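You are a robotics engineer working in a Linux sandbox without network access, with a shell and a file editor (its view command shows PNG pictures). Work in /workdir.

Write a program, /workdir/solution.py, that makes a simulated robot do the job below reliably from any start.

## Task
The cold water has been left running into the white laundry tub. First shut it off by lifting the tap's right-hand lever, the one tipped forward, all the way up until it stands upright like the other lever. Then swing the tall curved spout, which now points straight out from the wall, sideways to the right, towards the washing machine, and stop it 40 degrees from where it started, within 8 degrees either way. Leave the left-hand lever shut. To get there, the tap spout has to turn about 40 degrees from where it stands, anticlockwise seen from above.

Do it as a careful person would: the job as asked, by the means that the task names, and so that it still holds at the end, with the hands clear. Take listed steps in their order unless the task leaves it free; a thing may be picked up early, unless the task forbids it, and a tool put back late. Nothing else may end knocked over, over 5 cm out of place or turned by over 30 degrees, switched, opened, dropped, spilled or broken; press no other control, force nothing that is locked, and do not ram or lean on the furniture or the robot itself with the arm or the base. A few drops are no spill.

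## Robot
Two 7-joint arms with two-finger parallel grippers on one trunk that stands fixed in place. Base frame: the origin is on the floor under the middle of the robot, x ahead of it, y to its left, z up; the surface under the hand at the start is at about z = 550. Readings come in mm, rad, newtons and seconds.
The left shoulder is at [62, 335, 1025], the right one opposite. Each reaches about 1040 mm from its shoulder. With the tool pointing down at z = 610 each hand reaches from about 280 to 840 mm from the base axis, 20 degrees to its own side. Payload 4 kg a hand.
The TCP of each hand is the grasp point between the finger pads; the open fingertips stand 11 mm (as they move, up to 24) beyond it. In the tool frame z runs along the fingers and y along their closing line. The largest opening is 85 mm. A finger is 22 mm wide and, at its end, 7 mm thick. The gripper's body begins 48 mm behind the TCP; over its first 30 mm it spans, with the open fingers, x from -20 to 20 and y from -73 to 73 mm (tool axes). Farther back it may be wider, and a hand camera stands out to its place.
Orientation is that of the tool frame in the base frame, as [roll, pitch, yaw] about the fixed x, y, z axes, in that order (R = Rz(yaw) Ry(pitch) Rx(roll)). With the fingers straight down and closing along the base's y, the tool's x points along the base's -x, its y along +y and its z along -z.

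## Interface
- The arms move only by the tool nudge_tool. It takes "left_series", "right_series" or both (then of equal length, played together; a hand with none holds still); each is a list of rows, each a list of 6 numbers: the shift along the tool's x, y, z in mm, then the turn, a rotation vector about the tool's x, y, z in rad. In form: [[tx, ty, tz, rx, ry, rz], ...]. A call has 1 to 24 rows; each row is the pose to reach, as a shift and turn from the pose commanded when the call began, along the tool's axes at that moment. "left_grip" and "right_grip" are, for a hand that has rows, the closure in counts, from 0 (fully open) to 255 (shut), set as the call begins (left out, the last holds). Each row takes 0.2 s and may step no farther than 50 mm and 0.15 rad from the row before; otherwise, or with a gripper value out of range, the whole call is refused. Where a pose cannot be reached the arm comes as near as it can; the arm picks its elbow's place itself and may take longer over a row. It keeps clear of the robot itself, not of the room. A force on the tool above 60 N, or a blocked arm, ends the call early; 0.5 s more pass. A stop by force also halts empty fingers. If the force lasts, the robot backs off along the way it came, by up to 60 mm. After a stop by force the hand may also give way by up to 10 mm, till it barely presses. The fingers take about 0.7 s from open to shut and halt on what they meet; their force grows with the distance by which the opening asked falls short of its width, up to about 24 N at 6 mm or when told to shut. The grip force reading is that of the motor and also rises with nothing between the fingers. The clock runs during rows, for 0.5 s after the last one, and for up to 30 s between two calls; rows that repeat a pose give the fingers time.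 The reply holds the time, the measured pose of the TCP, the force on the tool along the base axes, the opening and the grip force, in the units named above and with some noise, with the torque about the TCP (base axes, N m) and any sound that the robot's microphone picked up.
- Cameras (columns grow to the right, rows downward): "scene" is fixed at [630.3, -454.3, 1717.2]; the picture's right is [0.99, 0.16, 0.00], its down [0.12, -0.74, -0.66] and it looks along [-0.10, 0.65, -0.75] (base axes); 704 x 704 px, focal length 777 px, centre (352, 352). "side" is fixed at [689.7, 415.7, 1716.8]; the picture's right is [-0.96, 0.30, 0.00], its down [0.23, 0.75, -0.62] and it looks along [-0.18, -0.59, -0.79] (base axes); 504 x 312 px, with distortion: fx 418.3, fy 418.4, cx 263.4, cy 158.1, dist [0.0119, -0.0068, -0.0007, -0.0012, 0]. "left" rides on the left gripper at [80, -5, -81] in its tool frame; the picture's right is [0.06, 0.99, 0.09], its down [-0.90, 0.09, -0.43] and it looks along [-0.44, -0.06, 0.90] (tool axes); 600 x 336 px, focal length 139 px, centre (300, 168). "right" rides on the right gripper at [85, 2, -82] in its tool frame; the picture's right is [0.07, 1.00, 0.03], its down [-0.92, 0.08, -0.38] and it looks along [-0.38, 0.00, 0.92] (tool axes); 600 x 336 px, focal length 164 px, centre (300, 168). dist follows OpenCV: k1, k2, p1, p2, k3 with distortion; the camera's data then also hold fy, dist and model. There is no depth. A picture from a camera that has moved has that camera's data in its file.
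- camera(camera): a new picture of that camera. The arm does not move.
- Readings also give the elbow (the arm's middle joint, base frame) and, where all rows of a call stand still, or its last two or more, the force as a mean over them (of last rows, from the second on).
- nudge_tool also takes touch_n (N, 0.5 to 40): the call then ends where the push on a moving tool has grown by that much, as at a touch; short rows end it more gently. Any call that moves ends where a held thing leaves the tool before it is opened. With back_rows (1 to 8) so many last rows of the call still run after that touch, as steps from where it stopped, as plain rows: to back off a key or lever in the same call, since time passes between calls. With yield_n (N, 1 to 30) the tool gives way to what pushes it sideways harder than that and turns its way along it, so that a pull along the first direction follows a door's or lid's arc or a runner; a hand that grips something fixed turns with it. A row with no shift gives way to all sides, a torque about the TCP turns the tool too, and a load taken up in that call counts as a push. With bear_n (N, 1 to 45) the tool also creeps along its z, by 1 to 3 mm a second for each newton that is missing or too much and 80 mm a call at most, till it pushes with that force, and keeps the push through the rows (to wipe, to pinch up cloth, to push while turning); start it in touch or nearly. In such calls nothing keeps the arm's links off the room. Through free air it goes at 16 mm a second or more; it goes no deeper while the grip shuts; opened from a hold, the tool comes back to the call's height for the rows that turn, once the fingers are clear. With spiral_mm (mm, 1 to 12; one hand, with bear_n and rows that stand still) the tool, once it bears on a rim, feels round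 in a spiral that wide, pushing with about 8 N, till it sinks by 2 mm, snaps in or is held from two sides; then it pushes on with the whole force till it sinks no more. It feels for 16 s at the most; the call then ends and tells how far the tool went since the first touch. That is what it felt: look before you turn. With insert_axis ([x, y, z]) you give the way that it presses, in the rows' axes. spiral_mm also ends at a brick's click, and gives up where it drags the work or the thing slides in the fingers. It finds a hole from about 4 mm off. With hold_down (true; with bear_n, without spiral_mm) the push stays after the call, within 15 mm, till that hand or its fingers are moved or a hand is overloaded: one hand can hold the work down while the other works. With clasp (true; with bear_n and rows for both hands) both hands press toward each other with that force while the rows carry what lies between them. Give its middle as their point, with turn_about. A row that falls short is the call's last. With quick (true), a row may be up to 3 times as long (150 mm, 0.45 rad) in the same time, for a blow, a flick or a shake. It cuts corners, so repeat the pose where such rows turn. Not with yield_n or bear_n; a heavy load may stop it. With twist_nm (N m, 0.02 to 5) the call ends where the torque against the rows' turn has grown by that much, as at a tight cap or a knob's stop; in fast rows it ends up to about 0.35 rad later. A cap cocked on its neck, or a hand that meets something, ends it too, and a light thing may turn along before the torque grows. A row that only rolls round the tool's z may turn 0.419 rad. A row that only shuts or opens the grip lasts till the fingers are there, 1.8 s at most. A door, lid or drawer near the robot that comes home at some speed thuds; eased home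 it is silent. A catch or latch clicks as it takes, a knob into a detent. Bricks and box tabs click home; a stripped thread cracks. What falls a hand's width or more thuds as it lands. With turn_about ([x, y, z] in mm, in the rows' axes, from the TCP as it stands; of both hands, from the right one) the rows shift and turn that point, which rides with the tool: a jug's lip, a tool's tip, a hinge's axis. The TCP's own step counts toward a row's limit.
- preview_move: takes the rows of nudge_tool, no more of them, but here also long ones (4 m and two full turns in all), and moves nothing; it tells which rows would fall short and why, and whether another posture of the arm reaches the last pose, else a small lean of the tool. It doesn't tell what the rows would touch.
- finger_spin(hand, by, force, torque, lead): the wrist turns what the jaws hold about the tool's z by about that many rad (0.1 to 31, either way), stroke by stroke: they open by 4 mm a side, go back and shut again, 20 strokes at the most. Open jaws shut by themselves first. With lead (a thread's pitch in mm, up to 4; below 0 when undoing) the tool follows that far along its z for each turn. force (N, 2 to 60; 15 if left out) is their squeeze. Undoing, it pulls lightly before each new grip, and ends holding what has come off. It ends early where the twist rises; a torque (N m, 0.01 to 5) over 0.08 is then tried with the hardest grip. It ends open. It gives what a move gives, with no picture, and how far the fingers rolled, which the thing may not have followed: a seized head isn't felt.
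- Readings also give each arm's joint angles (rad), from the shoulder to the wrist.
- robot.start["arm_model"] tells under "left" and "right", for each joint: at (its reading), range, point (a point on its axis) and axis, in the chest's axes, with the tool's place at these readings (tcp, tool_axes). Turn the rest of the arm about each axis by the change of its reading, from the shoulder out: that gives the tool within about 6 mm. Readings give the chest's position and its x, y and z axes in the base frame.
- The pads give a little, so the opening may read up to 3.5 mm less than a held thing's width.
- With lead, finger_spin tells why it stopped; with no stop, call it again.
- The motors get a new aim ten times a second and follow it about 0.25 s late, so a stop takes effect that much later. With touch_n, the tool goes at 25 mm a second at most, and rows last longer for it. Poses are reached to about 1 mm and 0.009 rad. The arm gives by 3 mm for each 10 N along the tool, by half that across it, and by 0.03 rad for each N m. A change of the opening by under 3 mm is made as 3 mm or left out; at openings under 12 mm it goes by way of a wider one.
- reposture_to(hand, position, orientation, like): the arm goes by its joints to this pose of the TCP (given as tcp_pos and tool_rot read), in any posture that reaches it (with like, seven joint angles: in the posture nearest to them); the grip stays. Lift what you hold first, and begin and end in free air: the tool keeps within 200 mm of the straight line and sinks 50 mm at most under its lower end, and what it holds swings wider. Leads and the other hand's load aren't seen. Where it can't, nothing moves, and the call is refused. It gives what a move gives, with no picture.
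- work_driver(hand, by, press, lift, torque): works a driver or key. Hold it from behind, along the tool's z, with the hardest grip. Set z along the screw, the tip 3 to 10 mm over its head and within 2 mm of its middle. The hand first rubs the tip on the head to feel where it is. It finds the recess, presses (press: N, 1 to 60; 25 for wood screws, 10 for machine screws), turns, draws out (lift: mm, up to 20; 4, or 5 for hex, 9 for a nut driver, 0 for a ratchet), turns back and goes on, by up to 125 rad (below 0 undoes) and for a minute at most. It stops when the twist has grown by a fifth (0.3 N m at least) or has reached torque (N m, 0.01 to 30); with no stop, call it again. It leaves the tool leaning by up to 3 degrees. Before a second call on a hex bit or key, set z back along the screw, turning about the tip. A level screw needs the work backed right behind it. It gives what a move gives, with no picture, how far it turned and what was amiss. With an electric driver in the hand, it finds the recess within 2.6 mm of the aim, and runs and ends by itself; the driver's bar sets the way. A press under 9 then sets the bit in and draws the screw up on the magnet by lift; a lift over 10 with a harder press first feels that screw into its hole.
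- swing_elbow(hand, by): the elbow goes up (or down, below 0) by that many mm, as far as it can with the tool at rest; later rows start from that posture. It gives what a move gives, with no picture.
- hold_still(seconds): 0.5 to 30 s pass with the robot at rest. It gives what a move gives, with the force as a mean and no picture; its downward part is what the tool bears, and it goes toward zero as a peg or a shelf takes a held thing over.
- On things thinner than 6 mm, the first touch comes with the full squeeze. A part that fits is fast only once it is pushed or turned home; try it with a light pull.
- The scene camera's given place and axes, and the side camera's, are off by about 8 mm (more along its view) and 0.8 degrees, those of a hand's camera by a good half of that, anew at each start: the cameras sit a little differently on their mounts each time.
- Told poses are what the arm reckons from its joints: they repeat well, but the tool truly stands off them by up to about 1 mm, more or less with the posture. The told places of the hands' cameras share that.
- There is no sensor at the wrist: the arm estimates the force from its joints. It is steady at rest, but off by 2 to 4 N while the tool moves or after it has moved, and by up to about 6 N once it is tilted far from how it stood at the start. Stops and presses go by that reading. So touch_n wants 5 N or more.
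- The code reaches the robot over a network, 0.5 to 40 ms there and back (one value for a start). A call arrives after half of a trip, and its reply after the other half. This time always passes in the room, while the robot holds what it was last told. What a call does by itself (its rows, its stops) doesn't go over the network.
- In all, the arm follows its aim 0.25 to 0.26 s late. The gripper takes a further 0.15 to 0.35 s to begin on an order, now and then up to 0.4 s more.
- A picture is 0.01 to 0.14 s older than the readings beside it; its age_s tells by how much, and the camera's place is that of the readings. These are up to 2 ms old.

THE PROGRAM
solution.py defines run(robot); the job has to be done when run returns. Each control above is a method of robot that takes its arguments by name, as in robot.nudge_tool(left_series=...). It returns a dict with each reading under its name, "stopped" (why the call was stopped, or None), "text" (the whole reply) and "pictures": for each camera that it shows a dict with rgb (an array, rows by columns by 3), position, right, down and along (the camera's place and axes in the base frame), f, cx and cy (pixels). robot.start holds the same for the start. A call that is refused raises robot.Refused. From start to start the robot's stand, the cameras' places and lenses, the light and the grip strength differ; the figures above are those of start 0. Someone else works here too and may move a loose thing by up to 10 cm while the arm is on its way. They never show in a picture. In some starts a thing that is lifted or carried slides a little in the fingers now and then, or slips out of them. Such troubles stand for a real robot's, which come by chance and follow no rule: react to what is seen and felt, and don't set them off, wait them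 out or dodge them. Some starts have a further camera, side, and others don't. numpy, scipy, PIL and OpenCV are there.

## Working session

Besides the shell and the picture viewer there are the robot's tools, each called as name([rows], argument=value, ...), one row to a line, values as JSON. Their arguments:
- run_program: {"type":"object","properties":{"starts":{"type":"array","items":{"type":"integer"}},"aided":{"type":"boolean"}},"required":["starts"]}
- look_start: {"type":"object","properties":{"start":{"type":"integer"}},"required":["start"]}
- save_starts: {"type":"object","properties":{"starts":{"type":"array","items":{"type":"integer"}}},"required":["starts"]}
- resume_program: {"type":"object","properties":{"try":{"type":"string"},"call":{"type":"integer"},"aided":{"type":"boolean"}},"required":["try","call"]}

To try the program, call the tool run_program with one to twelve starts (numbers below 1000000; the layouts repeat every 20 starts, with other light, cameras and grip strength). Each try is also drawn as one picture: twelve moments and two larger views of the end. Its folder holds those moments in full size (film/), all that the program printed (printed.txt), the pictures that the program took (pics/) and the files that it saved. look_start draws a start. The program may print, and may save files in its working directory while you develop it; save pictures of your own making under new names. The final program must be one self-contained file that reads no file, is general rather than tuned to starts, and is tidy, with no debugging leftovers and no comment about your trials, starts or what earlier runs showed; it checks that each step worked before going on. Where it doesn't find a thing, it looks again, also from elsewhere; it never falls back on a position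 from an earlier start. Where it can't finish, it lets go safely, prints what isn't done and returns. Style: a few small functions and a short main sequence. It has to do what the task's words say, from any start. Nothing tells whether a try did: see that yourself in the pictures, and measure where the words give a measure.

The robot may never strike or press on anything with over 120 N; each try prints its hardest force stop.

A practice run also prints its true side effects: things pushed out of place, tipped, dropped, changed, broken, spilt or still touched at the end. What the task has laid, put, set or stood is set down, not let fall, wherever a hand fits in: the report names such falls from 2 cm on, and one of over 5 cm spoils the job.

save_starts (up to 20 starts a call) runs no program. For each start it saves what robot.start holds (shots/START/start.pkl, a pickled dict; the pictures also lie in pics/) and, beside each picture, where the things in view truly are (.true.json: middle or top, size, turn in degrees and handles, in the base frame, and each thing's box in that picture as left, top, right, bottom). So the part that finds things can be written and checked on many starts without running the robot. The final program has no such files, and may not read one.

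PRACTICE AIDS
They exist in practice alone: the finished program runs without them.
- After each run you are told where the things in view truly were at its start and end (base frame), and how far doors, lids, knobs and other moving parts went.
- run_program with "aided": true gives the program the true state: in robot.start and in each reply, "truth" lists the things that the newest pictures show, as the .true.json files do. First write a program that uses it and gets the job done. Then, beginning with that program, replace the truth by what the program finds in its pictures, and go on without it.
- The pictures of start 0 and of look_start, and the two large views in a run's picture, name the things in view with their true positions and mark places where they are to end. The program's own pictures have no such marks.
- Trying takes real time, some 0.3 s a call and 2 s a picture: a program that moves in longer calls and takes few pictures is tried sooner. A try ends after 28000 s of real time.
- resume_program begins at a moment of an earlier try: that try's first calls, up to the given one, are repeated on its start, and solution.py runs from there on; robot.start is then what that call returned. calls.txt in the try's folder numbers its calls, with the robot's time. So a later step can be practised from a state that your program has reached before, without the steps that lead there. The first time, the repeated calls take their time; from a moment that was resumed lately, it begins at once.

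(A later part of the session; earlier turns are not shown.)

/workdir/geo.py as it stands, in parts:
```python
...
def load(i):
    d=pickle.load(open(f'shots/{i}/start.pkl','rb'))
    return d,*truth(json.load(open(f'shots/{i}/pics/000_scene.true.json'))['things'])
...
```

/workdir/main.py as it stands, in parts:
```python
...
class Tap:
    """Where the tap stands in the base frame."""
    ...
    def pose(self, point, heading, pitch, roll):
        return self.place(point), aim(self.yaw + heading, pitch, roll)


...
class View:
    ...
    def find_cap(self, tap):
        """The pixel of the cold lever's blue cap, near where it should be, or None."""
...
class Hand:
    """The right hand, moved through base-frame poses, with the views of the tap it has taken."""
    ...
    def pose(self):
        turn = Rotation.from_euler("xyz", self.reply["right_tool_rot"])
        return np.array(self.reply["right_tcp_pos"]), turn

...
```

```bash
cd /workdir && cat solution.py && ls
```

```text
"""Shut the tap's right-hand lever, then swing its spout 40 degrees to the right.

The tap is found by fitting its shape to pictures; the right hand does all the work.
Tap frame: origin at the spout's foot, x towards the wall, y to the left, z up.
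Lengths are in mm and angles in degrees. Pixels are complex numbers, column + 1j * row.
"""
import numpy as np
from scipy.ndimage import gaussian_filter, map_coordinates, sobel
from scipy.optimize import least_squares
from scipy.spatial.transform import Rotation

SWING, SWING_SLACK = 40, 4
TRIES = 3
OPEN, SHUT = 0, 255
FINGER_EDGE = np.array([0.0, -7.0, 24.0])  # pushing edge of the shut fingers, tool frame

# The tap's shape, and where the fingers meet it.
ARCH_RADIUS, ARCH_START, OUTLET = 95.0, 163.0, 115.0
SPOUT_RADIUS, LEVER_RADIUS = 11.0, 5.8
LEVER_HUB, LEVER_LEAN = np.array([0.0, -63.0, -40.0]), 0.14
BLUE_CAP = np.array([0.0, -73.0, -40.0])
PUSH_RADIUS, GRIP_HEIGHT = 60.0, 143.0

# The space in front of the robot that is searched for the tap: middle and half size.
WORKSPACE = np.array([850.0, 50.0, 950.0]), np.array([180.0, 360.0, 90.0])

# The least scores at which a feature counts as seen.
MIN_STREAKS, MIN_OUTLINE, MIN_BLUE, MIN_WATER = 0.14, 0.28, 0.06, 0.1

# Hand poses to look from, in the tap frame: place, heading, pitch, roll.
# Their different directions and rolls reveal how the camera sits on its mount.
FAR_VIEW = ([-260, -280, 120], 60, 10, 100)
SIDE_VIEW = ([-190, -200, 110], 50, 8, 180)
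FRONT_VIEW = ([-150, -125, 30], 12, 18, 180)
LEVER_VIEW = ([-120, -140, 30], 55, 10, 270)
CLEAR_VIEW = ([-200, -280, 130], 70, 5, 180)


class Trouble(Exception):
    """A step did not work."""


# ---------------------------------------------------------------- geometry

def about_z(angle):
    return Rotation.from_euler("z", angle, degrees=True)


def aim(heading, pitch, roll):
    """Tool orientation. Pitch is downward; roll 90, 180, 270 puts the camera left, up, right."""
    return Rotation.from_euler("ZYZ", [heading, 90 + pitch, roll], degrees=True)


class Tap:
    """Where the tap stands in the base frame."""

    def __init__(self, x, y, z, yaw):
        self.origin, self.yaw = np.array([x, y, z]), yaw
        self.to_wall = about_z(yaw).apply([1, 0, 0])

    def place(self, points):
        return self.origin + about_z(self.yaw).apply(points)

    def pose(self, point, heading, pitch, roll):
        return self.place(point), aim(self.yaw + heading, pitch, roll)


def spout(swing=0):
    """The spout as a tube: points along its middle, and its radius."""
    bend = np.linspace(0, np.pi, 25)
    x = np.r_[np.zeros(12), ARCH_RADIUS * (np.cos(bend) - 1), np.full(3, -2 * ARCH_RADIUS)]
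    z = np.r_[np.linspace(10, ARCH_START, 13)[:-1], ARCH_START + ARCH_RADIUS * np.sin(bend),
              np.linspace(ARCH_START, OUTLET + 15, 4)[1:]]
    return about_z(swing).apply(np.c_[x, 0 * x, z]), SPOUT_RADIUS


def lever_point(tilt, radius):
    """A point on the right-hand lever's middle line when it is tipped forward by tilt."""
    tilt = np.radians(tilt)
    return LEVER_HUB + radius * np.array([-np.sin(tilt), -LEVER_LEAN, np.cos(tilt)])


def left_lever():
    """The upright left-hand lever as a tube."""
    points = np.array([lever_point(0, radius) for radius in np.linspace(22, 78, 9)])
    return points * [1, -1, 1], LEVER_RADIUS


def push_pose(tap, tilt, back=0):
    """The hand pose at which the shut fingertips bear on the lever at this tilt."""
    under = LEVER_RADIUS * np.array([np.cos(np.radians(tilt)), 0, np.sin(np.radians(tilt))])
    point, turn = tap.pose(lever_point(tilt, PUSH_RADIUS) - under - [back, 0, 0], 20, 15, 270)
    return point - turn.apply(FINGER_EDGE), turn


def grip_pose(tap, swing, back=0):
    """The hand pose with the spout's end between the fingers; the wrist stays off the wall."""
    end = about_z(swing).apply([-2 * ARCH_RADIUS, 0, GRIP_HEIGHT])
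    point, turn = tap.pose(end, np.clip(40 + swing, 40, 80), 0, 180)
    return point - turn.apply([0, 0, back]), turn


# ---------------------------------------------------------------- seeing

def sample(image, pixels):
    return map_coordinates(image, [pixels.imag, pixels.real], order=1)


class View:
    """A picture with its camera. mount is the camera's error: shift and turn in its own axes."""

    def __init__(self, picture, mount=(0,) * 6):
        self.position = np.array(picture["position"])
        self.axes = np.array([picture[name] for name in ("right", "down", "along")])
        self.f = picture["f"]
        self.centre = complex(picture["cx"] - 0.5, picture["cy"] - 0.5)
        self.mount = mount
        rgb = np.asarray(picture["rgb"], float)
        self.blue = (rgb[..., 2] - rgb[..., :2].mean(axis=2)) / (rgb.mean(axis=2) + 30)
        self.grey = gaussian_filter(np.log(rgb.mean(axis=2) + 15), 0.7)
        self.slope = (sobel(self.grey, axis=1) + 1j * sobel(self.grey, axis=0)) / 8

    def project(self, points):
        turn = Rotation.from_rotvec(np.radians(self.mount[3:])).as_matrix()
        p = ((points - self.position) @ self.axes.T - self.mount[:3]) @ turn
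        return self.centre + self.f * (p[..., 0] + 1j * p[..., 1]) / np.maximum(p[..., 2], 1)

    def trace(self, tap, tube):
        """Pixels along a tube's middle, with the way across it and its half width at each."""
        points, radius = tap.place(tube[0]), tube[1]
        side = np.cross(np.gradient(points, axis=0), points - self.position)
        side *= radius / np.linalg.norm(side, axis=1, keepdims=True)
        one, other = self.project(points + side), self.project(points - side)
        across = 1j * np.exp(1j * np.angle(np.gradient(one + other)))
        return (one + other) / 2, across, np.abs(((one - other) / across).real) / 2

    def outline(self, tap, tube, shifts):
        """Score each point of a tube at each sideways shift: edges on both flanks, calm outside."""
        middle, across, half = (column[:, None] for column in self.trace(tap, tube))

        def edge(offset):
            slope = np.mean([sample(self.slope, middle + across * (shifts + offset + 1j * along))
                             for along in (-2, 0, 2)], axis=0)
            slope = np.abs((slope / across).real)
            return slope / (slope + 0.015)

        def flank(side):
            return edge(side * half) - (edge(side * (half + 2.5)) + edge(side * (half + 4))) / 2

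        return (flank(-1) + flank(1)) / 2

    def find_tube(self, tap, tube, reach):
        """Where a tube's middle shows within reach pixels, the way across it, and weights."""
        shifts = np.arange(-reach, reach + 0.01, 0.25)
        score = gaussian_filter(self.outline(tap, tube, shifts), (2, 1.5))
        middle, across, _ = self.trace(tap, tube)
        return middle + across * shifts[score.argmax(axis=1)], across, score.max(axis=1).clip(0)

    def find_cap(self, tap):
        """The pixel of the cold lever's blue cap, near where it should be, or None."""
        cap = tap.place(BLUE_CAP)
        mm = self.f / np.linalg.norm(cap - self.position)
        rows, columns = np.indices(self.blue.shape)
        pixels = columns + 1j * rows
        spots = gaussian_filter(self.blue, 2.5 * mm) - gaussian_filter(self.blue, 10 * mm)
        spots *= np.abs(pixels - self.project(cap)) < 45 * mm
        if spots.max() < MIN_BLUE:
            return None
        weights = (spots - spots.max() / 2).clip(0)
        weights *= np.abs(pixels - pixels.flat[spots.argmax()]) < 10 * mm
        return np.average(pixels, weights=weights)


def search(views, middle, span, step):
    """The pose in a box at which the spout best covers the streaks of chrome, or None."""
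    ranges = [np.arange(m - s, m + s + 1, step) for m, s in zip(middle, span)]
    origins = np.stack(np.meshgrid(*ranges), axis=-1).reshape(-1, 3)
    yaws = np.arange(-12, 13, 6)
    score = np.zeros((len(yaws), len(origins)))
    for view in views:
        distance = np.linalg.norm(middle + spout()[0].mean(axis=0) - view.position)
        radius = SPOUT_RADIUS * view.f / distance
        streaks = view.slope ** 2 / (np.abs(view.slope) ** 2 + 0.02 ** 2)
        streaks = gaussian_filter(streaks, 0.6 * radius) - gaussian_filter(streaks, 2 * radius)
        for row, yaw in zip(score, yaws):
            pixels = view.project(origins[:, None] + spout(yaw)[0])
            along = np.exp(1j * np.angle(np.gradient(pixels, axis=1)))
            lengthwise = -(sample(streaks, pixels) / along ** 2).real
            row += np.minimum(lengthwise, 0.2).mean(axis=1) / len(views)
    if score.max() < MIN_STREAKS:
        return None
    best_yaw, best_origin = np.unravel_index(score.argmax(), score.shape)
    return Tap(*origins[best_origin], yaws[best_yaw])


def soften(error, limit):
    """Errors with those beyond the limit played down."""
    return np.sign(error) * limit * np.sqrt(np.log1p((error / limit) ** 2))


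def refine(views, tap):
    """Fit the tap's pose and the camera's mount to several views from the hand."""
    tubes = [spout(), left_lever()]
    caps = [view.find_cap(tap) for view in views]
    expected = np.r_[tap.origin, tap.yaw, np.zeros(6)]
    spread = np.array([100, 100, 100, 10, 4, 4, 6, 0.4, 0.4, 0.4])

    def adopt(values):
        for view in views:
            view.mount = values[4:]
        return Tap(*values[:4])

    def misfit(values, seen, reach):
        fitted = adopt(values)
        errors = [(values - expected) / spread]
        for view, tube, (pixels, across, weights) in seen:
            error = ((view.trace(fitted, tube)[0] - pixels) / across).real
            errors.append(3 * weights * soften(error, reach / 4))
        for view, cap in zip(views, caps):
            if cap is not None:
                error = view.project(fitted.place(BLUE_CAP)) - cap
                errors.append(4 * soften(np.array([error.real, error.imag]), reach))
        return np.concatenate(errors)

    values = np.r_[tap.origin, tap.yaw, views[0].mount]
    for reach in (10, 6, 4, 3, 2):
        seen = [(view, tube, view.find_tube(tap, tube, reach)) for view in views for tube in tubes]
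        values = least_squares(misfit, values, args=(seen, reach), x_scale=spread, max_nfev=10).x
        tap = adopt(values)
    return tap


def spout_score(views, tap, swing=0):
    """How clearly the pictures show the spout's outline at this place."""
    shifts = np.array([-0.7, 0, 0.7])
    return np.mean([view.outline(tap, spout(swing), shifts).max(axis=1) for view in views])


def read_swing(views, tap):
    """The angle by which the spout has turned, or None if it shows nowhere."""
    angles = np.arange(-20, 71)
    scores = [spout_score(views, tap, angle) for angle in angles]
    return angles[np.argmax(scores)] if max(scores) > MIN_OUTLINE else None


def water_runs(view, tap):
    """Whether a bright thread hangs under the outlet."""
    thread = np.linspace([-2 * ARCH_RADIUS, 0, OUTLET - 10], [-2 * ARCH_RADIUS, 0, OUTLET - 130], 25)
    middle, across, half = view.trace(tap, (thread, 9))
    grey = [sample(view.grey, middle + k * half * across) for k in (-1, -0.3, 0, 0.3, 1)]
    return np.median(np.max(grey[1:4], axis=0) - np.maximum(grey[0], grey[4])) > MIN_WATER


# ---------------------------------------------------------------- moving

class Hand:
    """The right hand, moved through base-frame poses, with the views of the tap it has taken."""

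    def __init__(self, robot):
        self.robot, self.reply, self.views = robot, robot.start, []

    def pose(self):
        turn = Rotation.from_euler("xyz", self.reply["right_tool_rot"])
        return np.array(self.reply["right_tcp_pos"]), turn

    def look(self):
        picture = self.robot.camera(camera="right")["pictures"]["right"]
        return View(picture, self.views[0].mount) if self.views else View(picture)

    def follow(self, *way, step=35, **options):
        """Go straight from pose to pose, step mm a row. Returns why it stopped, or None."""
        poses = [self.pose()]
        for point, turn in way:
            last_point, last_turn = poses[-1]
            shift, twist = point - last_point, (last_turn.inv() * turn).as_rotvec()
            count = int(max(np.linalg.norm(shift) / step, np.linalg.norm(twist) / 0.13)) + 1
            poses += [(last_point + share * shift, last_turn * Rotation.from_rotvec(share * twist))
                      for share in np.arange(1, count + 1) / count]
        for first in range(0, len(poses) - 1, 24):
            origin, to_tool = poses[first][0], poses[first][1].inv()
            rows = [np.r_[to_tool.apply(point - origin), (to_tool * turn).as_rotvec()].tolist()
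                    for point, turn in poses[first + 1:first + 25]]
            self.reply = self.robot.nudge_tool(right_series=rows, **options)
            if self.reply["stopped"]:
                break
        return self.reply["stopped"]

    def move(self, *way, **options):
        """Follow a way through free air and make sure of arriving."""
        self.follow(*way, **options)
        self.expect(way[-1])

    def reposture(self, pose):
        """Go by the joints to a pose with the camera on the left: elbow high, wrist bent up."""
        self.reply = self.robot.reposture_to(
            hand="right", position=pose[0].tolist(), orientation=pose[1].as_euler("xyz").tolist(),
            like=[-0.1, 0.65, 0.3, 2.0, 1.2, -1.5, 0.9])
        self.expect(pose)

    def expect(self, pose):
        point, turn = self.pose()
        if self.reply["stopped"]:
            raise Trouble(f"the arm was stopped ({self.reply['stopped']})")
        if np.linalg.norm(point - pose[0]) > 15 or (turn.inv() * pose[1]).magnitude() > 0.15:
            raise Trouble("the arm fell short of its aim")

    def grip(self, closure):
        """Open or shut the fingers. Returns the opening."""
        self.reply = self.robot.nudge_tool(right_series=[[0] * 6], right_grip=closure)
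        return self.reply["right_width"]

    def let_go(self):
        """Release whatever is held and draw back."""
        try:
            if self.reply["right_width"] > 5:
                self.grip(OPEN)
            point, turn = self.pose()
            self.follow((point - turn.apply([0, 0, 60]), turn), touch_n=20)
        except self.robot.Refused as refusal:
            print(f"Could not draw back: {refusal}")


# ---------------------------------------------------------------- the job

def overviews(hand):
    """Wide views of the room: from the fixed cameras first, then from the hand."""
    pictures = hand.robot.start["pictures"]
    yield from (View(pictures[name]) for name in ("scene", "side") if name in pictures)
    for point, heading in (([520, -320, 1100], 55), ([520, -250, 1180], 45)):
        hand.reposture((np.array(point), aim(heading, 10, 100)))
        yield hand.look()


def survey(hand, tap, *viewpoints):
    """Look from each viewpoint in turn and improve the tap's pose by it."""
    for viewpoint in viewpoints:
        hand.move(tap.pose(*viewpoint), right_grip=SHUT)
        hand.views.append(hand.look())
        tap = refine(hand.views, tap)
    return tap


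def locate(hand):
    """Find the tap in an overview and confirm it with the hand's camera."""
    for overview in overviews(hand):
        rough = search([overview], *WORKSPACE, step=12)
        if rough is None:
            continue
        hand.reposture(rough.pose(*FAR_VIEW))
        hand.views.clear()
        hand.views.append(hand.look())
        tap = search([overview] + hand.views, rough.origin, [110] * 3, step=8)
        if tap is None:
            continue
        tap = survey(hand, tap, SIDE_VIEW)
        if spout_score(hand.views, tap) > MIN_OUTLINE:
            return tap
        hand.move(rough.pose(*FAR_VIEW))
    raise Trouble("the tap was not found")


def lift_lever(hand, tap, force):
    """Push the lever up along its arc. Returns whether its stop was felt at the upright place."""
    hand.move(push_pose(tap, 92, back=65))
    blocked = hand.follow(push_pose(tap, 92), step=5, touch_n=15)
    blocked = blocked or hand.follow(*(push_pose(tap, tilt) for tilt in range(88, 7, -4)))
    point, turn = hand.pose()
    felt = not blocked and hand.follow((point + 22 * tap.to_wall, turn), step=2, touch_n=force)
    short = (push_pose(tap, 0)[0] - hand.pose()[0]) @ tap.to_wall
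    hand.move((point - 65 * tap.to_wall, turn), tap.pose(*LEVER_VIEW), tap.pose(*SIDE_VIEW))
    return bool(felt) and short < 5


def shut_water(hand, tap):
    """Shut the cold lever. Returns the tap's pose as measured from close by."""
    for attempt in range(TRIES):
        tap = survey(hand, tap, FRONT_VIEW, LEVER_VIEW)
        if spout_score(hand.views, tap) < MIN_OUTLINE:
            continue
        if lift_lever(hand, tap, force=12 + 8 * attempt) and not water_runs(hand.look(), tap):
            return tap
    raise Trouble("the cold lever was not found upright with the water off")


def carry_spout(hand, tap, swing):
    """Take the spout by its end where it stands, lead it round to the goal and let go."""
    hand.move(grip_pose(tap, swing, back=70), right_grip=OPEN)
    blocked = hand.follow(grip_pose(tap, swing), step=5, touch_n=15)
    if not blocked and abs(hand.grip(SHUT) - 2 * SPOUT_RADIUS) < 8:
        hand.follow(*(grip_pose(tap, angle) for angle in np.linspace(swing, SWING, 21)[1:]))
    if not any(hand.grip(OPEN) > 70 for _ in range(TRIES)):
        raise Trouble("the fingers did not open")
    point, turn = hand.pose()
    hand.move((point - turn.apply([0, 0, 75]), turn), step=20)


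def swing_spout(hand, tap):
    """Swing the spout until the pictures show it at the goal. Returns the angle seen."""
    swing = 0
    for _ in range(TRIES):
        carry_spout(hand, tap, swing)
        views = [hand.look()]
        hand.move(tap.pose(*CLEAR_VIEW))
        swing = read_swing(views + [hand.look()], tap)
        if swing is None:
            hand.move(tap.pose(*FAR_VIEW))
            swing = read_swing([hand.look()], tap)
            hand.move(tap.pose(*CLEAR_VIEW))
        if swing is None:
            raise Trouble("the spout's angle could not be seen")
        if abs(swing - SWING) <= SWING_SLACK:
            return swing
    raise Trouble(f"the spout stands at {swing} degrees")


def run(robot):
    hand = Hand(robot)
    undone = "shutting off the water and swinging the spout"
    try:
        tap = locate(hand)
        tap = shut_water(hand, tap)
        undone = "swinging the spout"
        swing = swing_spout(hand, tap)
        print(f"Done: the water is off and the spout has turned by {swing} degrees.")
    except (Trouble, robot.Refused) as trouble:
        hand.let_go()
        print(f"Not done: {undone}, because {trouble}.")
cal.pkl
cal.py
collect.py
geo.py
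kin.py
main.py
mont.py
pics
plan.py
runs
shots
show.py
solution.py
start0
t1.py
t2.py
t3.py
vis.py
zoom.py
```

```bash
cd /workdir && cat > dbg.txt <<'EOF'


# ---- temporary logging
import time as _time
def _fmt(x):
    if isinstance(x, Tap): return f"Tap({np.round(x.origin,1)}, {x.yaw:.2f})"
    if isinstance(x, float): return f"{x:.3f}"
    return str(x)
def _wrap(name, extra=None):
    f = globals()[name]
    def g(*a, **k):
        t = _time.process_time()
        r = f(*a, **k)
        print(f"[{name}] -> {_fmt(r)}  ({_time.process_time()-t:.1f}s)", extra(r, *a, **k) if extra else "")
        return r
    globals()[name] = g
_ss = spout_score
_wrap("search")
_wrap("refine", lambda r, v, t: f"mount {np.round(v[0].mount,2)} scores {[round(_ss([x], r),2) for x in v]} caps {[x.find_cap(r) is not None for x in v]}")
_wrap("read_swing", lambda r, v, t: f"each {[(int(np.argmax([_ss([x], t, a) for a in range(-20,71)]))-20, round(max(_ss([x], t, a) for a in range(-20,71)),2)) for x in v]}")
_wrap("water_runs"); _wrap("lift_lever")
_follow = Hand.follow
def _f(self, *way, **k):
    r = _follow(self, *way, **k)
    p, t = self.pose()
    print(f"  follow t={self.reply['t']:.1f} {k} stop={r} err={np.round(p-way[-1][0],1)} F={self.reply['right_force']} w={self.reply['right_width']} q={self.reply['right_joint angles']} el={self.reply['right_elbow']}")
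    return r
Hand.follow = _f
EOF
sed 's/    if score.max() < MIN_STREAKS:/    print("streak", score.max())\n&/' main.py > solution.py && cat dbg.txt >> solution.py && python -c "import solution"; python - <<'EOF'
import pickle
s=pickle.load(open('/workdir/shots/0/start.pkl','rb')); print(s.keys())
EOF
```

```text
dict_keys(['stopped', 'text', 't', 'left_tcp_pos', 'left_tool_rot', 'left_force', 'left_torque', 'left_width', 'left_grip_force', 'left_joint angles', 'left_elbow', 'right_tcp_pos', 'right_tool_rot', 'right_force', 'right_torque', 'right_width', 'right_grip_force', 'right_joint angles', 'right_elbow', 'chest position', 'chest axes', 'pictures', 'arm_model'])
```

run_program(starts=[40,41,42,43])

```text
start 40: the program ran to its end; ended at 57 s after 23 calls; force stops 0; side effects: none; picture: runs/007_start40/film.png
truly, at the start (base frame, mm): cold tap middle [780.0, 4.0, 917.0], turned to 70.0 degrees (shut 0.0, open 85.0); tap spout middle [723.0, 69.0, 1130.0], turned to 0.0 degrees (shut 0.0, open 60.0)
truly, at the end (base frame, mm): cold tap middle [799.0, 3.0, 930.0], turned to -0.0 degrees (shut 0.0, open 85.0); tap spout middle [740.0, 18.0, 1130.0], turned to 40.3 degrees (shut 0.0, open 60.0); laundry tablet middle [639.0, -330.0, 864.0], turned -86.0 degrees; washer hot valve middle [763.0, -422.0, 1088.0], turned to 90.0 degrees (shut 0.0, open 90.0); laundry tablet middle [642.0, -378.0, 864.0], turned -77.0 degrees; laundry tablet tray middle [642.0, -378.0, 859.0], turned -86.0 degrees; laundry tablet middle [646.0, -426.0, 864.0], turned -68.0 degrees; washer cold valve middle [760.0, -522.0, 1088.0], turned to 90.0 degrees (shut 0.0, open 90.0); hot tap middle [803.0, 130.0, 930.0], turned to 0.0 degrees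 (shut 0.0, open 85.0); painters rag middle [476.0, -571.0, 852.0], its own corners [[346.0, -467.0, 852.0], [369.0, -701.0, 852.0], [607.0, -676.0, 852.0], [582.0, -442.0, 852.0]], 100% lying open
truly, parts that move: cold tap turns from 0 (shut) to 85 (open) degrees: 70 at the start, -0 to 70 on the way, -0 at the end; tap spout turns from 0 (shut) to 60 (open) degrees: 0 at the start, 0 to 40.3 on the way, 40.3 at the end; washer hot valve turns from 0 (shut) to 90 (open) degrees: 90 at the start, 90 to 90 on the way, 90 at the end; washer cold valve turns from 0 (shut) to 90 (open) degrees: 90 at the start, 90 to 90 on the way, 90 at the end; washing machine soap drawer slides from 0 (shut) to 200 (open) mm: 0 at the start, 0 to 0 on the way, 0 at the end; hot tap turns from 0 (shut) to 85 (open) degrees: 0 at the start, 0 to 0 on the way, 0 at the end
es [np.float64(0.59), np.float64(0.44), np.float64(0.13)] caps [True, True, True]
  follow t=23.5 {'right_grip': 255} stop=None err=[-0.  -0.6 -0.7] F=[-0.8, -0.4, 2.4] w=0.0 q=[-0.215, 0.848, -0.365, 1.888, 1.056, -0.932, -1.808] el=[366.0, -402.0, 1305.1]
[refine] -> Tap([801.2  67.1 949.3], -1.46)  (0.5s) mount [ 0.47 -1.59  0.04 -0.01 -0.1  -0.31] scores [np.float64(0.59), np.float64(0.44), np.float64(0.13), np.float64(0.53)] caps [True, True, True, True]
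  follow t=26.2 {} stop=None err=[0.6 0.3 0.3] F=[-0.9, -0.7, 3.5] w=0.0 q=[0.6, 0.89, -0.045, 2.073, -0.339, -1.152, -1.468] el=[333.1, -150.0, 1289.9]
  follow t=29.3 {'step': 5, 'touch_n': 15} stop=None err=[ 0.7  0.3 -0.1] F=[-0.3, 0.5, 3.4] w=0.0 q=[0.517, 0.927, -0.037, 1.894, -0.257, -1.007, -1.463] el=[355.1, -169.0, 1278.1]
  follow t=34.0 {} stop=None err=[-2.7  0.   0.3] F=[-8.3, -1.7, -2.9] w=0.0 q=[0.463, 0.81, -0.037, 1.772, -0.234, -0.756, -1.412] el=[334.9, -198.9, 1315.0]
  follow t=36.4 {'step': 2, 'touch_n': 12} stop=stopped in row 10 (right hand): the force on the tool changed by as much as was asked; the commanded pose now lies on the row's line, as far along as the tool got err=[-11.3  -0.    5.2] F=[-6.5, -3.3, 0.9] w=0.0 q=[0.466, 0.815, -0.017, 1.738, -0.223, -0.735, -1.428] el=[336.0, -197.0, 1313.1]
  follow t=41.3 {} stop=None err=[ 1.7  0.9 -4.5] F=[-1.7, 0.7, 2.1] w=0.0 q=[-0.278, 0.562, -0.264, 2.168, 1.023, -1.068, -0.283] el=[273.1, -395.9, 1381.9]
[lift_lever] -> True  (0.0s) 
[water_runs] -> False  (0.0s) 
  follow t=42.9 {'right_grip': 0} stop=None err=[-0.8 -0.6  0.8] F=[-2.0, 0.3, 1.9] w=85.1 q=[0.274, 0.548, -0.394, 2.306, 0.058, -1.234, 0.178] el=[270.9, -277.2, 1385.0]
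  follow t=46.4 {'step': 5, 'touch_n': 15} stop=None err=[ 0.8  0.7 -0.1] F=[-2.4, 0.2, 2.8] w=85.1 q=[0.318, 0.637, -0.38, 2.08, 0.052, -1.107, 0.197] el=[297.9, -258.1, 1364.2]
  follow t=52.6 {} stop=None err=[-0.5 -0.3 -0.4] F=[-6.1, 1.9, 2.3] w=22.6 q=[-0.251, 0.857, -0.351, 1.504, 1.646, -1.26, -0.801] el=[365.0, -414.0, 1302.0]
  follow t=55.4 {'step': 20} stop=None err=[-0.1 -0.4  0.2] F=[-2.5, 2.5, 1.8] w=84.7 q=[-0.379, 0.836, -0.319, 1.541, 1.714, -1.374, -0.798] el=[347.1, -449.9, 1308.0]
  follow t=56.7 {} stop=None err=[-0.7  0.2 -0.5] F=[-2.3, 0.8, 4.2] w=84.7 q=[-0.545, 0.688, -0.255, 1.813, 1.7, -1.356, -0.665] el=[284.0, -472.9, 1351.0]
[read_swing] -> 40  (0.1s) each [(40, np.float64(0.54)), (40, np.float64(0.57))]
Done: the water is off and the spout has turned by 40 degrees.

start 41: the program ran to its end; ended at 60 s after 23 calls; force stops 0; side effects: none; picture: runs/007_start41/film.png
truly, at the start (base frame, mm): cold tap middle [861.0, 48.0, 913.0], turned to 70.0 degrees (shut 0.0, open 85.0); tap spout middle [809.0, 117.0, 1126.0], turned to 0.0 degrees (shut 0.0, open 60.0)
truly, at the end (base frame, mm): cold tap middle [880.0, 46.0, 926.0], turned to -0.0 degrees (shut 0.0, open 85.0); tap spout middle [821.0, 66.0, 1126.0], turned to 39.5 degrees (shut 0.0, open 60.0); laundry tablet middle [697.0, -276.0, 860.0], turned -90.0 degrees; washer hot valve middle [815.0, -376.0, 1084.0], turned to 90.0 degrees (shut 0.0, open 90.0); laundry tablet middle [697.0, -324.0, 860.0], turned -81.0 degrees; laundry tablet tray middle [697.0, -324.0, 855.0], turned -90.0 degrees; laundry tablet middle [697.0, -372.0, 860.0], turned -72.0 degrees; washer cold valve middle [804.0, -476.0, 1084.0], turned to 90.0 degrees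 (shut 0.0, open 90.0); hot tap middle [893.0, 172.0, 926.0], turned to 0.0 degrees (shut 0.0, open 85.0); painters rag middle [517.0, -505.0, 848.0], its own corners [[395.0, -391.0, 848.0], [402.0, -627.0, 848.0], [641.0, -618.0, 848.0], [632.0, -383.0, 848.0]], 100% lying open
truly, parts that move: cold tap turns from 0 (shut) to 85 (open) degrees: 70 at the start, -0 to 70 on the way, -0 at the end; tap spout turns from 0 (shut) to 60 (open) degrees: 0 at the start, 0 to 39.5 on the way, 39.5 at the end; washer hot valve turns from 0 (shut) to 90 (open) degrees: 90 at the start, 90 to 90 on the way, 90 at the end; washer cold valve turns from 0 (shut) to 90 (open) degrees: 90 at the start, 90 to 90 on the way, 90 at the end; washing machine soap drawer slides from 0 (shut) to 200 (open) mm: 0 at the start, 0 to 0 on the way, 0 at the end; hot tap turns from 0 (shut) to 85 (open) degrees: 0 at the start, 0 to 0 on the way, 0 at the end
float64(0.61), np.float64(0.51), np.float64(0.18)] caps [True, True, True]
  follow t=23.8 {'right_grip': 255} stop=None err=[-0.4 -0.4 -0.2] F=[2.5, -1.1, 1.7] w=0.0 q=[-0.34, 1.117, -0.888, 1.644, 0.831, -0.475, -1.393] el=[412.1, -462.9, 1214.0]
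[refine] -> Tap([886.1 108.9 945.9], -5.66)  (0.5s) mount [ -1.14  -0.79 -11.45   0.55  -0.28   0.3 ] scores [np.float64(0.61), np.float64(0.51), np.float64(0.17), np.float64(0.5)] caps [True, True, True, True]
  follow t=27.1 {} stop=None err=[ 0.4 -0.6 -0.7] F=[2.3, -0.2, -0.5] w=0.0 q=[0.34, 1.072, -0.527, 1.702, -0.49, -1.107, -0.942] el=[409.0, -213.2, 1229.1]
  follow t=30.9 {'step': 5, 'touch_n': 15} stop=None err=[-0.3  0.9  0.9] F=[1.8, 1.0, -0.4] w=0.0 q=[0.302, 1.108, -0.499, 1.513, -0.473, -0.929, -0.89] el=[420.0, -223.9, 1215.1]
  follow t=35.7 {} stop=None err=[-2.3 -0.  -0. ] F=[-6.8, 0.2, -5.5] w=0.0 q=[0.274, 1.025, -0.485, 1.381, -0.567, -0.716, -0.782] el=[405.9, -239.0, 1246.1]
  follow t=38.0 {'step': 2, 'touch_n': 12} stop=stopped in row 9 (right hand): the force on the tool changed by as much as was asked; the commanded pose now lies on the row's line, as far along as the tool got err=[-10.6   0.2   4.9] F=[-4.1, -1.0, -2.4] w=0.0 q=[0.272, 1.033, -0.478, 1.342, -0.569, -0.691, -0.773] el=[408.0, -238.9, 1243.0]
  follow t=42.7 {} stop=None err=[ 0.4  0.6 -4.4] F=[1.7, -0.8, 1.3] w=0.0 q=[-0.354, 0.747, -0.681, 1.979, 0.705, -0.747, 0.024] el=[323.3, -433.8, 1336.0]
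[lift_lever] -> True  (0.0s) 
[water_runs] -> False  (0.0s) 
  follow t=44.3 {'right_grip': 0} stop=None err=[ 0.7  0.2 -1.3] F=[3.7, -0.1, 2.3] w=85.1 q=[0.257, 0.731, -0.571, 1.972, -0.115, -1.087, 0.429] el=[331.0, -266.0, 1339.9]
  follow t=47.7 {'step': 5, 'touch_n': 15} stop=None err=[-0.4  0.4  0.5] F=[1.5, -0.4, 1.6] w=85.1 q=[0.29, 0.82, -0.548, 1.731, -0.089, -0.935, 0.442] el=[353.9, -249.3, 1314.0]
  follow t=54.3 {} stop=None err=[-1.9  1.5  0.9] F=[1.1, 2.5, 5.1] w=22.4 q=[-0.295, 1.066, -0.757, 1.271, 1.868, -0.878, -0.925] el=[408.1, -443.2, 1231.9]
  follow t=58.1 {'step': 20} stop=None err=[ 0.3 -0.2 -1.9] F=[3.0, -0.3, 0.0] w=85.1 q=[-0.436, 1.026, -0.735, 1.368, 1.881, -0.977, -0.89] el=[380.9, -488.0, 1247.1]
  follow t=59.7 {} stop=None err=[-0.5  0.  -0.6] F=[1.6, -1.4, 2.6] w=85.1 q=[-0.674, 0.871, -0.771, 1.719, 1.744, -0.864, -0.698] el=[305.2, -535.1, 1299.1]
[read_swing] -> 40  (0.1s) each [(40, np.float64(0.54)), (40, np.float64(0.6))]
Done: the water is off and the spout has turned by 40 degrees.

start 42: the program ran to its end; ended at 55 s after 23 calls; force stops 0; side effects: none; picture: runs/007_start42/film.png
truly, at the start (base frame, mm): cold tap middle [819.0, 2.0, 911.0], turned to 70.0 degrees (shut 0.0, open 85.0); tap spout middle [757.0, 63.0, 1124.0], turned to 0.0 degrees (shut 0.0, open 60.0)
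truly, at the end (base frame, mm): cold tap middle [838.0, 3.0, 924.0], turned to -0.0 degrees (shut 0.0, open 85.0); tap spout middle [778.0, 14.0, 1124.0], turned to 39.7 degrees (shut 0.0, open 60.0); laundry tablet middle [704.0, -342.0, 859.0], turned -82.0 degrees; washer hot valve middle [835.0, -424.0, 1082.0], turned to 90.0 degrees (shut 0.0, open 90.0); laundry tablet middle [711.0, -389.0, 859.0], turned -73.0 degrees; laundry tablet tray middle [711.0, -389.0, 854.0], turned -82.0 degrees; laundry tablet middle [718.0, -437.0, 859.0], turned -64.0 degrees; washer cold valve middle [840.0, -524.0, 1082.0], turned to 90.0 degrees (shut 0.0, open 90.0); hot tap middle [833.0, 130.0, 924.0], turned to 0.0 degrees (shut 0.0, open 85.0); painters rag middle [560.0, -594.0, 847.0], its own corners [[422.0, -500.0, 847.0], [464.0, -732.0, 847.0], [699.0, -689.0, 847.0], [655.0, -457.0, 847.0]], 100% lying open
truly, parts that move: cold tap turns from 0 (shut) to 85 (open) degrees: 70 at the start, -0 to 70 on the way, -0 at the end; tap spout turns from 0 (shut) to 60 (open) degrees: 0 at the start, 0 to 39.7 on the way, 39.7 at the end; washer hot valve turns from 0 (shut) to 90 (open) degrees: 90 at the start, 90 to 90 on the way, 90 at the end; hot tap turns from 0 (shut) to 85 (open) degrees: 0 at the start, 0 to 0 on the way, 0 at the end; washing machine soap drawer slides from 0 (shut) to 200 (open) mm: 0 at the start, 0 to 0 on the way, 0 at the end; washer cold valve turns from 0 (shut) to 90 (open) degrees: 90 at the start, 90 to 90 on the way, 90 at the end
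res [np.float64(0.49), np.float64(0.49), np.float64(0.21)] caps [True, True, True]
  follow t=21.2 {'right_grip': 255} stop=None err=[-0.4  0.3  0.9] F=[-0.2, 1.5, -1.4] w=0.0 q=[-0.511, 1.126, -0.885, 1.639, 1.52, -0.513, -1.943] el=[385.1, -522.0, 1211.1]
[refine] -> Tap([835.4  67.7 943.3], 2.91)  (0.6s) mount [ 0.95  1.62 -0.99  0.2  -0.33  0.29] scores [np.float64(0.5), np.float64(0.5), np.float64(0.21), np.float64(0.47)] caps [True, True, True, True]
  follow t=24.3 {} stop=None err=[-0.4 -0.2 -1.7] F=[0.0, 1.2, -2.1] w=0.0 q=[0.23, 0.976, -0.377, 1.988, -0.131, -1.127, -1.222] el=[399.1, -256.1, 1263.0]
  follow t=27.6 {'step': 5, 'touch_n': 15} stop=None err=[-0.2  0.2  0.3] F=[-0.3, 0.0, -2.3] w=0.0 q=[0.199, 1.009, -0.367, 1.778, -0.101, -0.935, -1.215] el=[409.0, -264.9, 1250.9]
  follow t=32.4 {} stop=None err=[-1.7 -0.5  0.4] F=[-7.6, -2.3, -7.0] w=0.0 q=[0.176, 0.913, -0.374, 1.634, -0.136, -0.693, -1.183] el=[387.0, -278.1, 1284.1]
  follow t=34.7 {'step': 2, 'touch_n': 12} stop=stopped in row 9 (right hand): the force on the tool changed by as much as was asked; the commanded pose now lies on the row's line, as far along as the tool got err=[-12.4  -1.    5. ] F=[-6.2, -1.3, -4.0] w=0.0 q=[0.173, 0.918, -0.374, 1.6, -0.133, -0.674, -1.18] el=[388.8, -277.9, 1282.0]
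  follow t=40.0 {} stop=None err=[ 1.5 -0.2 -4.3] F=[-0.7, 2.0, -2.0] w=0.0 q=[-0.572, 0.759, -0.649, 1.929, 1.292, -0.81, -0.36] el=[298.0, -490.8, 1331.8]
[lift_lever] -> True  (0.0s) 
[water_runs] -> False  (0.0s) 
  follow t=41.8 {'right_grip': 0} stop=None err=[0.5 0.8 0.4] F=[-0.8, 0.9, -0.7] w=85.2 q=[-0.007, 0.644, -0.552, 2.206, 0.316, -1.127, 0.19] el=[309.9, -338.1, 1363.0]
  follow t=45.1 {'step': 5, 'touch_n': 15} stop=None err=[ 0.1 -0.7  0.1] F=[-1.1, 1.1, -0.5] w=85.2 q=[0.079, 0.721, -0.541, 1.993, 0.279, -0.998, 0.197] el=[334.9, -314.9, 1343.0]
  follow t=51.2 {} stop=None err=[-1.6 -0.6 -0.3] F=[-2.0, 0.9, 0.4] w=22.4 q=[-0.307, 1.021, -0.51, 1.222, 1.874, -1.25, -0.993] el=[397.9, -443.9, 1247.0]
  follow t=54.0 {'step': 20} stop=None err=[-0.   0.2 -0.5] F=[0.3, 0.4, -0.8] w=85.2 q=[-0.431, 1.014, -0.499, 1.232, 1.93, -1.351, -1.002] el=[381.0, -484.0, 1250.0]
  follow t=55.2 {} stop=None err=[-0.1 -0.3  0.5] F=[2.0, 0.2, -1.1] w=85.2 q=[-0.618, 0.864, -0.449, 1.511, 1.892, -1.299, -0.866] el=[316.0, -519.0, 1300.0]
[read_swing] -> 39  (0.1s) each [(39, np.float64(0.51)), (39, np.float64(0.53))]
Done: the water is off and the spout has turned by 39 degrees.

start 43: the program ran to its end; ended at 59 s after 23 calls; force stops 0; side effects: none; picture: runs/007_start43/film.png
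truly, at the start (base frame, mm): cold tap middle [826.0, 80.0, 926.0], turned to 70.0 degrees (shut 0.0, open 85.0); tap spout middle [762.0, 138.0, 1139.0], turned to 0.0 degrees (shut 0.0, open 60.0)
truly, at the end (base frame, mm): cold tap middle [845.0, 82.0, 940.0], turned to -0.0 degrees (shut 0.0, open 85.0); tap spout middle [784.0, 91.0, 1139.0], turned to 39.0 degrees (shut 0.0, open 60.0); laundry tablet middle [729.0, -269.0, 874.0], turned -79.0 degrees; washer hot valve middle [864.0, -344.0, 1098.0], turned to 90.0 degrees (shut 0.0, open 90.0); laundry tablet middle [738.0, -316.0, 874.0], turned -70.0 degrees; laundry tablet tray middle [738.0, -316.0, 869.0], turned -79.0 degrees; laundry tablet middle [748.0, -363.0, 874.0], turned -61.0 degrees; washer cold valve middle [874.0, -444.0, 1098.0], turned to 90.0 degrees (shut 0.0, open 90.0); hot tap middle [833.0, 209.0, 940.0], turned to 0.0 degrees (shut 0.0, open 85.0); painters rag middle [598.0, -529.0, 862.0], its own corners [[456.0, -441.0, 862.0], [509.0, -671.0, 862.0], [741.0, -616.0, 862.0], [686.0, -387.0, 862.0]], 100% lying open
truly, parts that move: cold tap turns from 0 (shut) to 85 (open) degrees: 70 at the start, -0 to 70 on the way, -0 at the end; tap spout turns from 0 (shut) to 60 (open) degrees: 0 at the start, -0.2 to 39 on the way, 39 at the end; hot tap turns from 0 (shut) to 85 (open) degrees: 0 at the start, 0 to 0 on the way, 0 at the end; washer hot valve turns from 0 (shut) to 90 (open) degrees: 90 at the start, 90 to 90 on the way, 90 at the end; washer cold valve turns from 0 (shut) to 90 (open) degrees: 90 at the start, 90 to 90 on the way, 90 at the end
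] scores [np.float64(0.5), np.float64(0.5), np.float64(0.13)] caps [True, True, True]
  follow t=23.4 {'right_grip': 255} stop=None err=[ 0.2  0.2 -0.4] F=[1.9, -0.9, 0.3] w=0.0 q=[-0.501, 1.56, -1.564, 1.527, 1.337, 0.169, -1.344] el=[422.8, -541.8, 1036.0]
[refine] -> Tap([837.6 145.5 959.2], 5.90)  (0.6s) mount [ 0.4  -3.07 -8.92  0.26  0.08  0.32] scores [np.float64(0.5), np.float64(0.5), np.float64(0.14), np.float64(0.52)] caps [True, True, True, True]
  follow t=26.5 {} stop=None err=[-0.7 -1.   1.1] F=[4.0, -1.1, 0.7] w=0.0 q=[0.321, 0.958, -0.405, 1.854, -0.222, -0.991, -1.152] el=[387.1, -227.0, 1268.9]
  follow t=30.0 {'step': 5, 'touch_n': 15} stop=None err=[ 0.8  0.5 -0.8] F=[2.2, 0.0, -0.7] w=0.0 q=[0.297, 1.023, -0.393, 1.634, -0.192, -0.829, -1.134] el=[404.1, -230.9, 1246.2]
  follow t=34.7 {} stop=None err=[-2.  -0.7  1.3] F=[-4.5, -2.2, -4.7] w=0.0 q=[0.279, 0.941, -0.384, 1.48, -0.237, -0.588, -1.087] el=[386.9, -242.0, 1275.0]
  follow t=37.4 {'step': 2, 'touch_n': 12} stop=stopped in row 11 (right hand): the force on the tool changed by as much as was asked; the commanded pose now lies on the row's line, as far along as the tool got err=[-9.3 -1.9  6.7] F=[-0.2, -1.9, -3.3] w=0.0 q=[0.278, 0.949, -0.38, 1.433, -0.239, -0.557, -1.08] el=[388.9, -241.9, 1272.2]
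  follow t=42.4 {} stop=None err=[ 0.5  0.2 -4.1] F=[3.8, 1.0, 0.5] w=0.0 q=[-0.628, 0.958, -1.07, 1.843, 1.218, -0.428, -0.175] el=[331.0, -536.9, 1271.0]
[lift_lever] -> True  (0.0s) 
[water_runs] -> False  (0.0s) 
  follow t=45.0 {'right_grip': 0} stop=None err=[ 0.1 -1.1  0.5] F=[2.7, 0.0, -0.5] w=85.2 q=[0.052, 0.674, -0.646, 2.072, 0.239, -0.995, 0.262] el=[319.9, -323.0, 1355.8]
  follow t=48.5 {'step': 5, 'touch_n': 15} stop=None err=[-0.1  1.2 -0.2] F=[2.5, -2.3, -0.7] w=85.2 q=[0.152, 0.763, -0.62, 1.843, 0.208, -0.871, 0.283] el=[346.1, -293.0, 1332.2]
  follow t=54.8 {} stop=None err=[-1.9  1.4 -1. ] F=[-0.1, 2.7, -0.5] w=22.4 q=[-0.23, 1.087, -0.679, 1.087, 2.021, -1.122, -1.126] el=[418.9, -421.0, 1224.0]
  follow t=57.9 {'step': 20} stop=None err=[-0.6  0.3  0.2] F=[0.5, 0.1, -0.2] w=85.2 q=[-0.358, 1.079, -0.677, 1.112, 2.061, -1.23, -1.127] el=[403.0, -466.1, 1227.0]
  follow t=59.1 {} stop=None err=[-0.8  0.4 -0.3] F=[2.3, 0.1, 0.7] w=85.2 q=[-0.592, 0.922, -0.681, 1.447, 2.002, -1.108, -0.974] el=[332.1, -521.1, 1281.9]
[read_swing] -> 39  (0.1s) each [(40, np.float64(0.51)), (39, np.float64(0.54))]
Done: the water is off and the spout has turned by 39 degrees.
```

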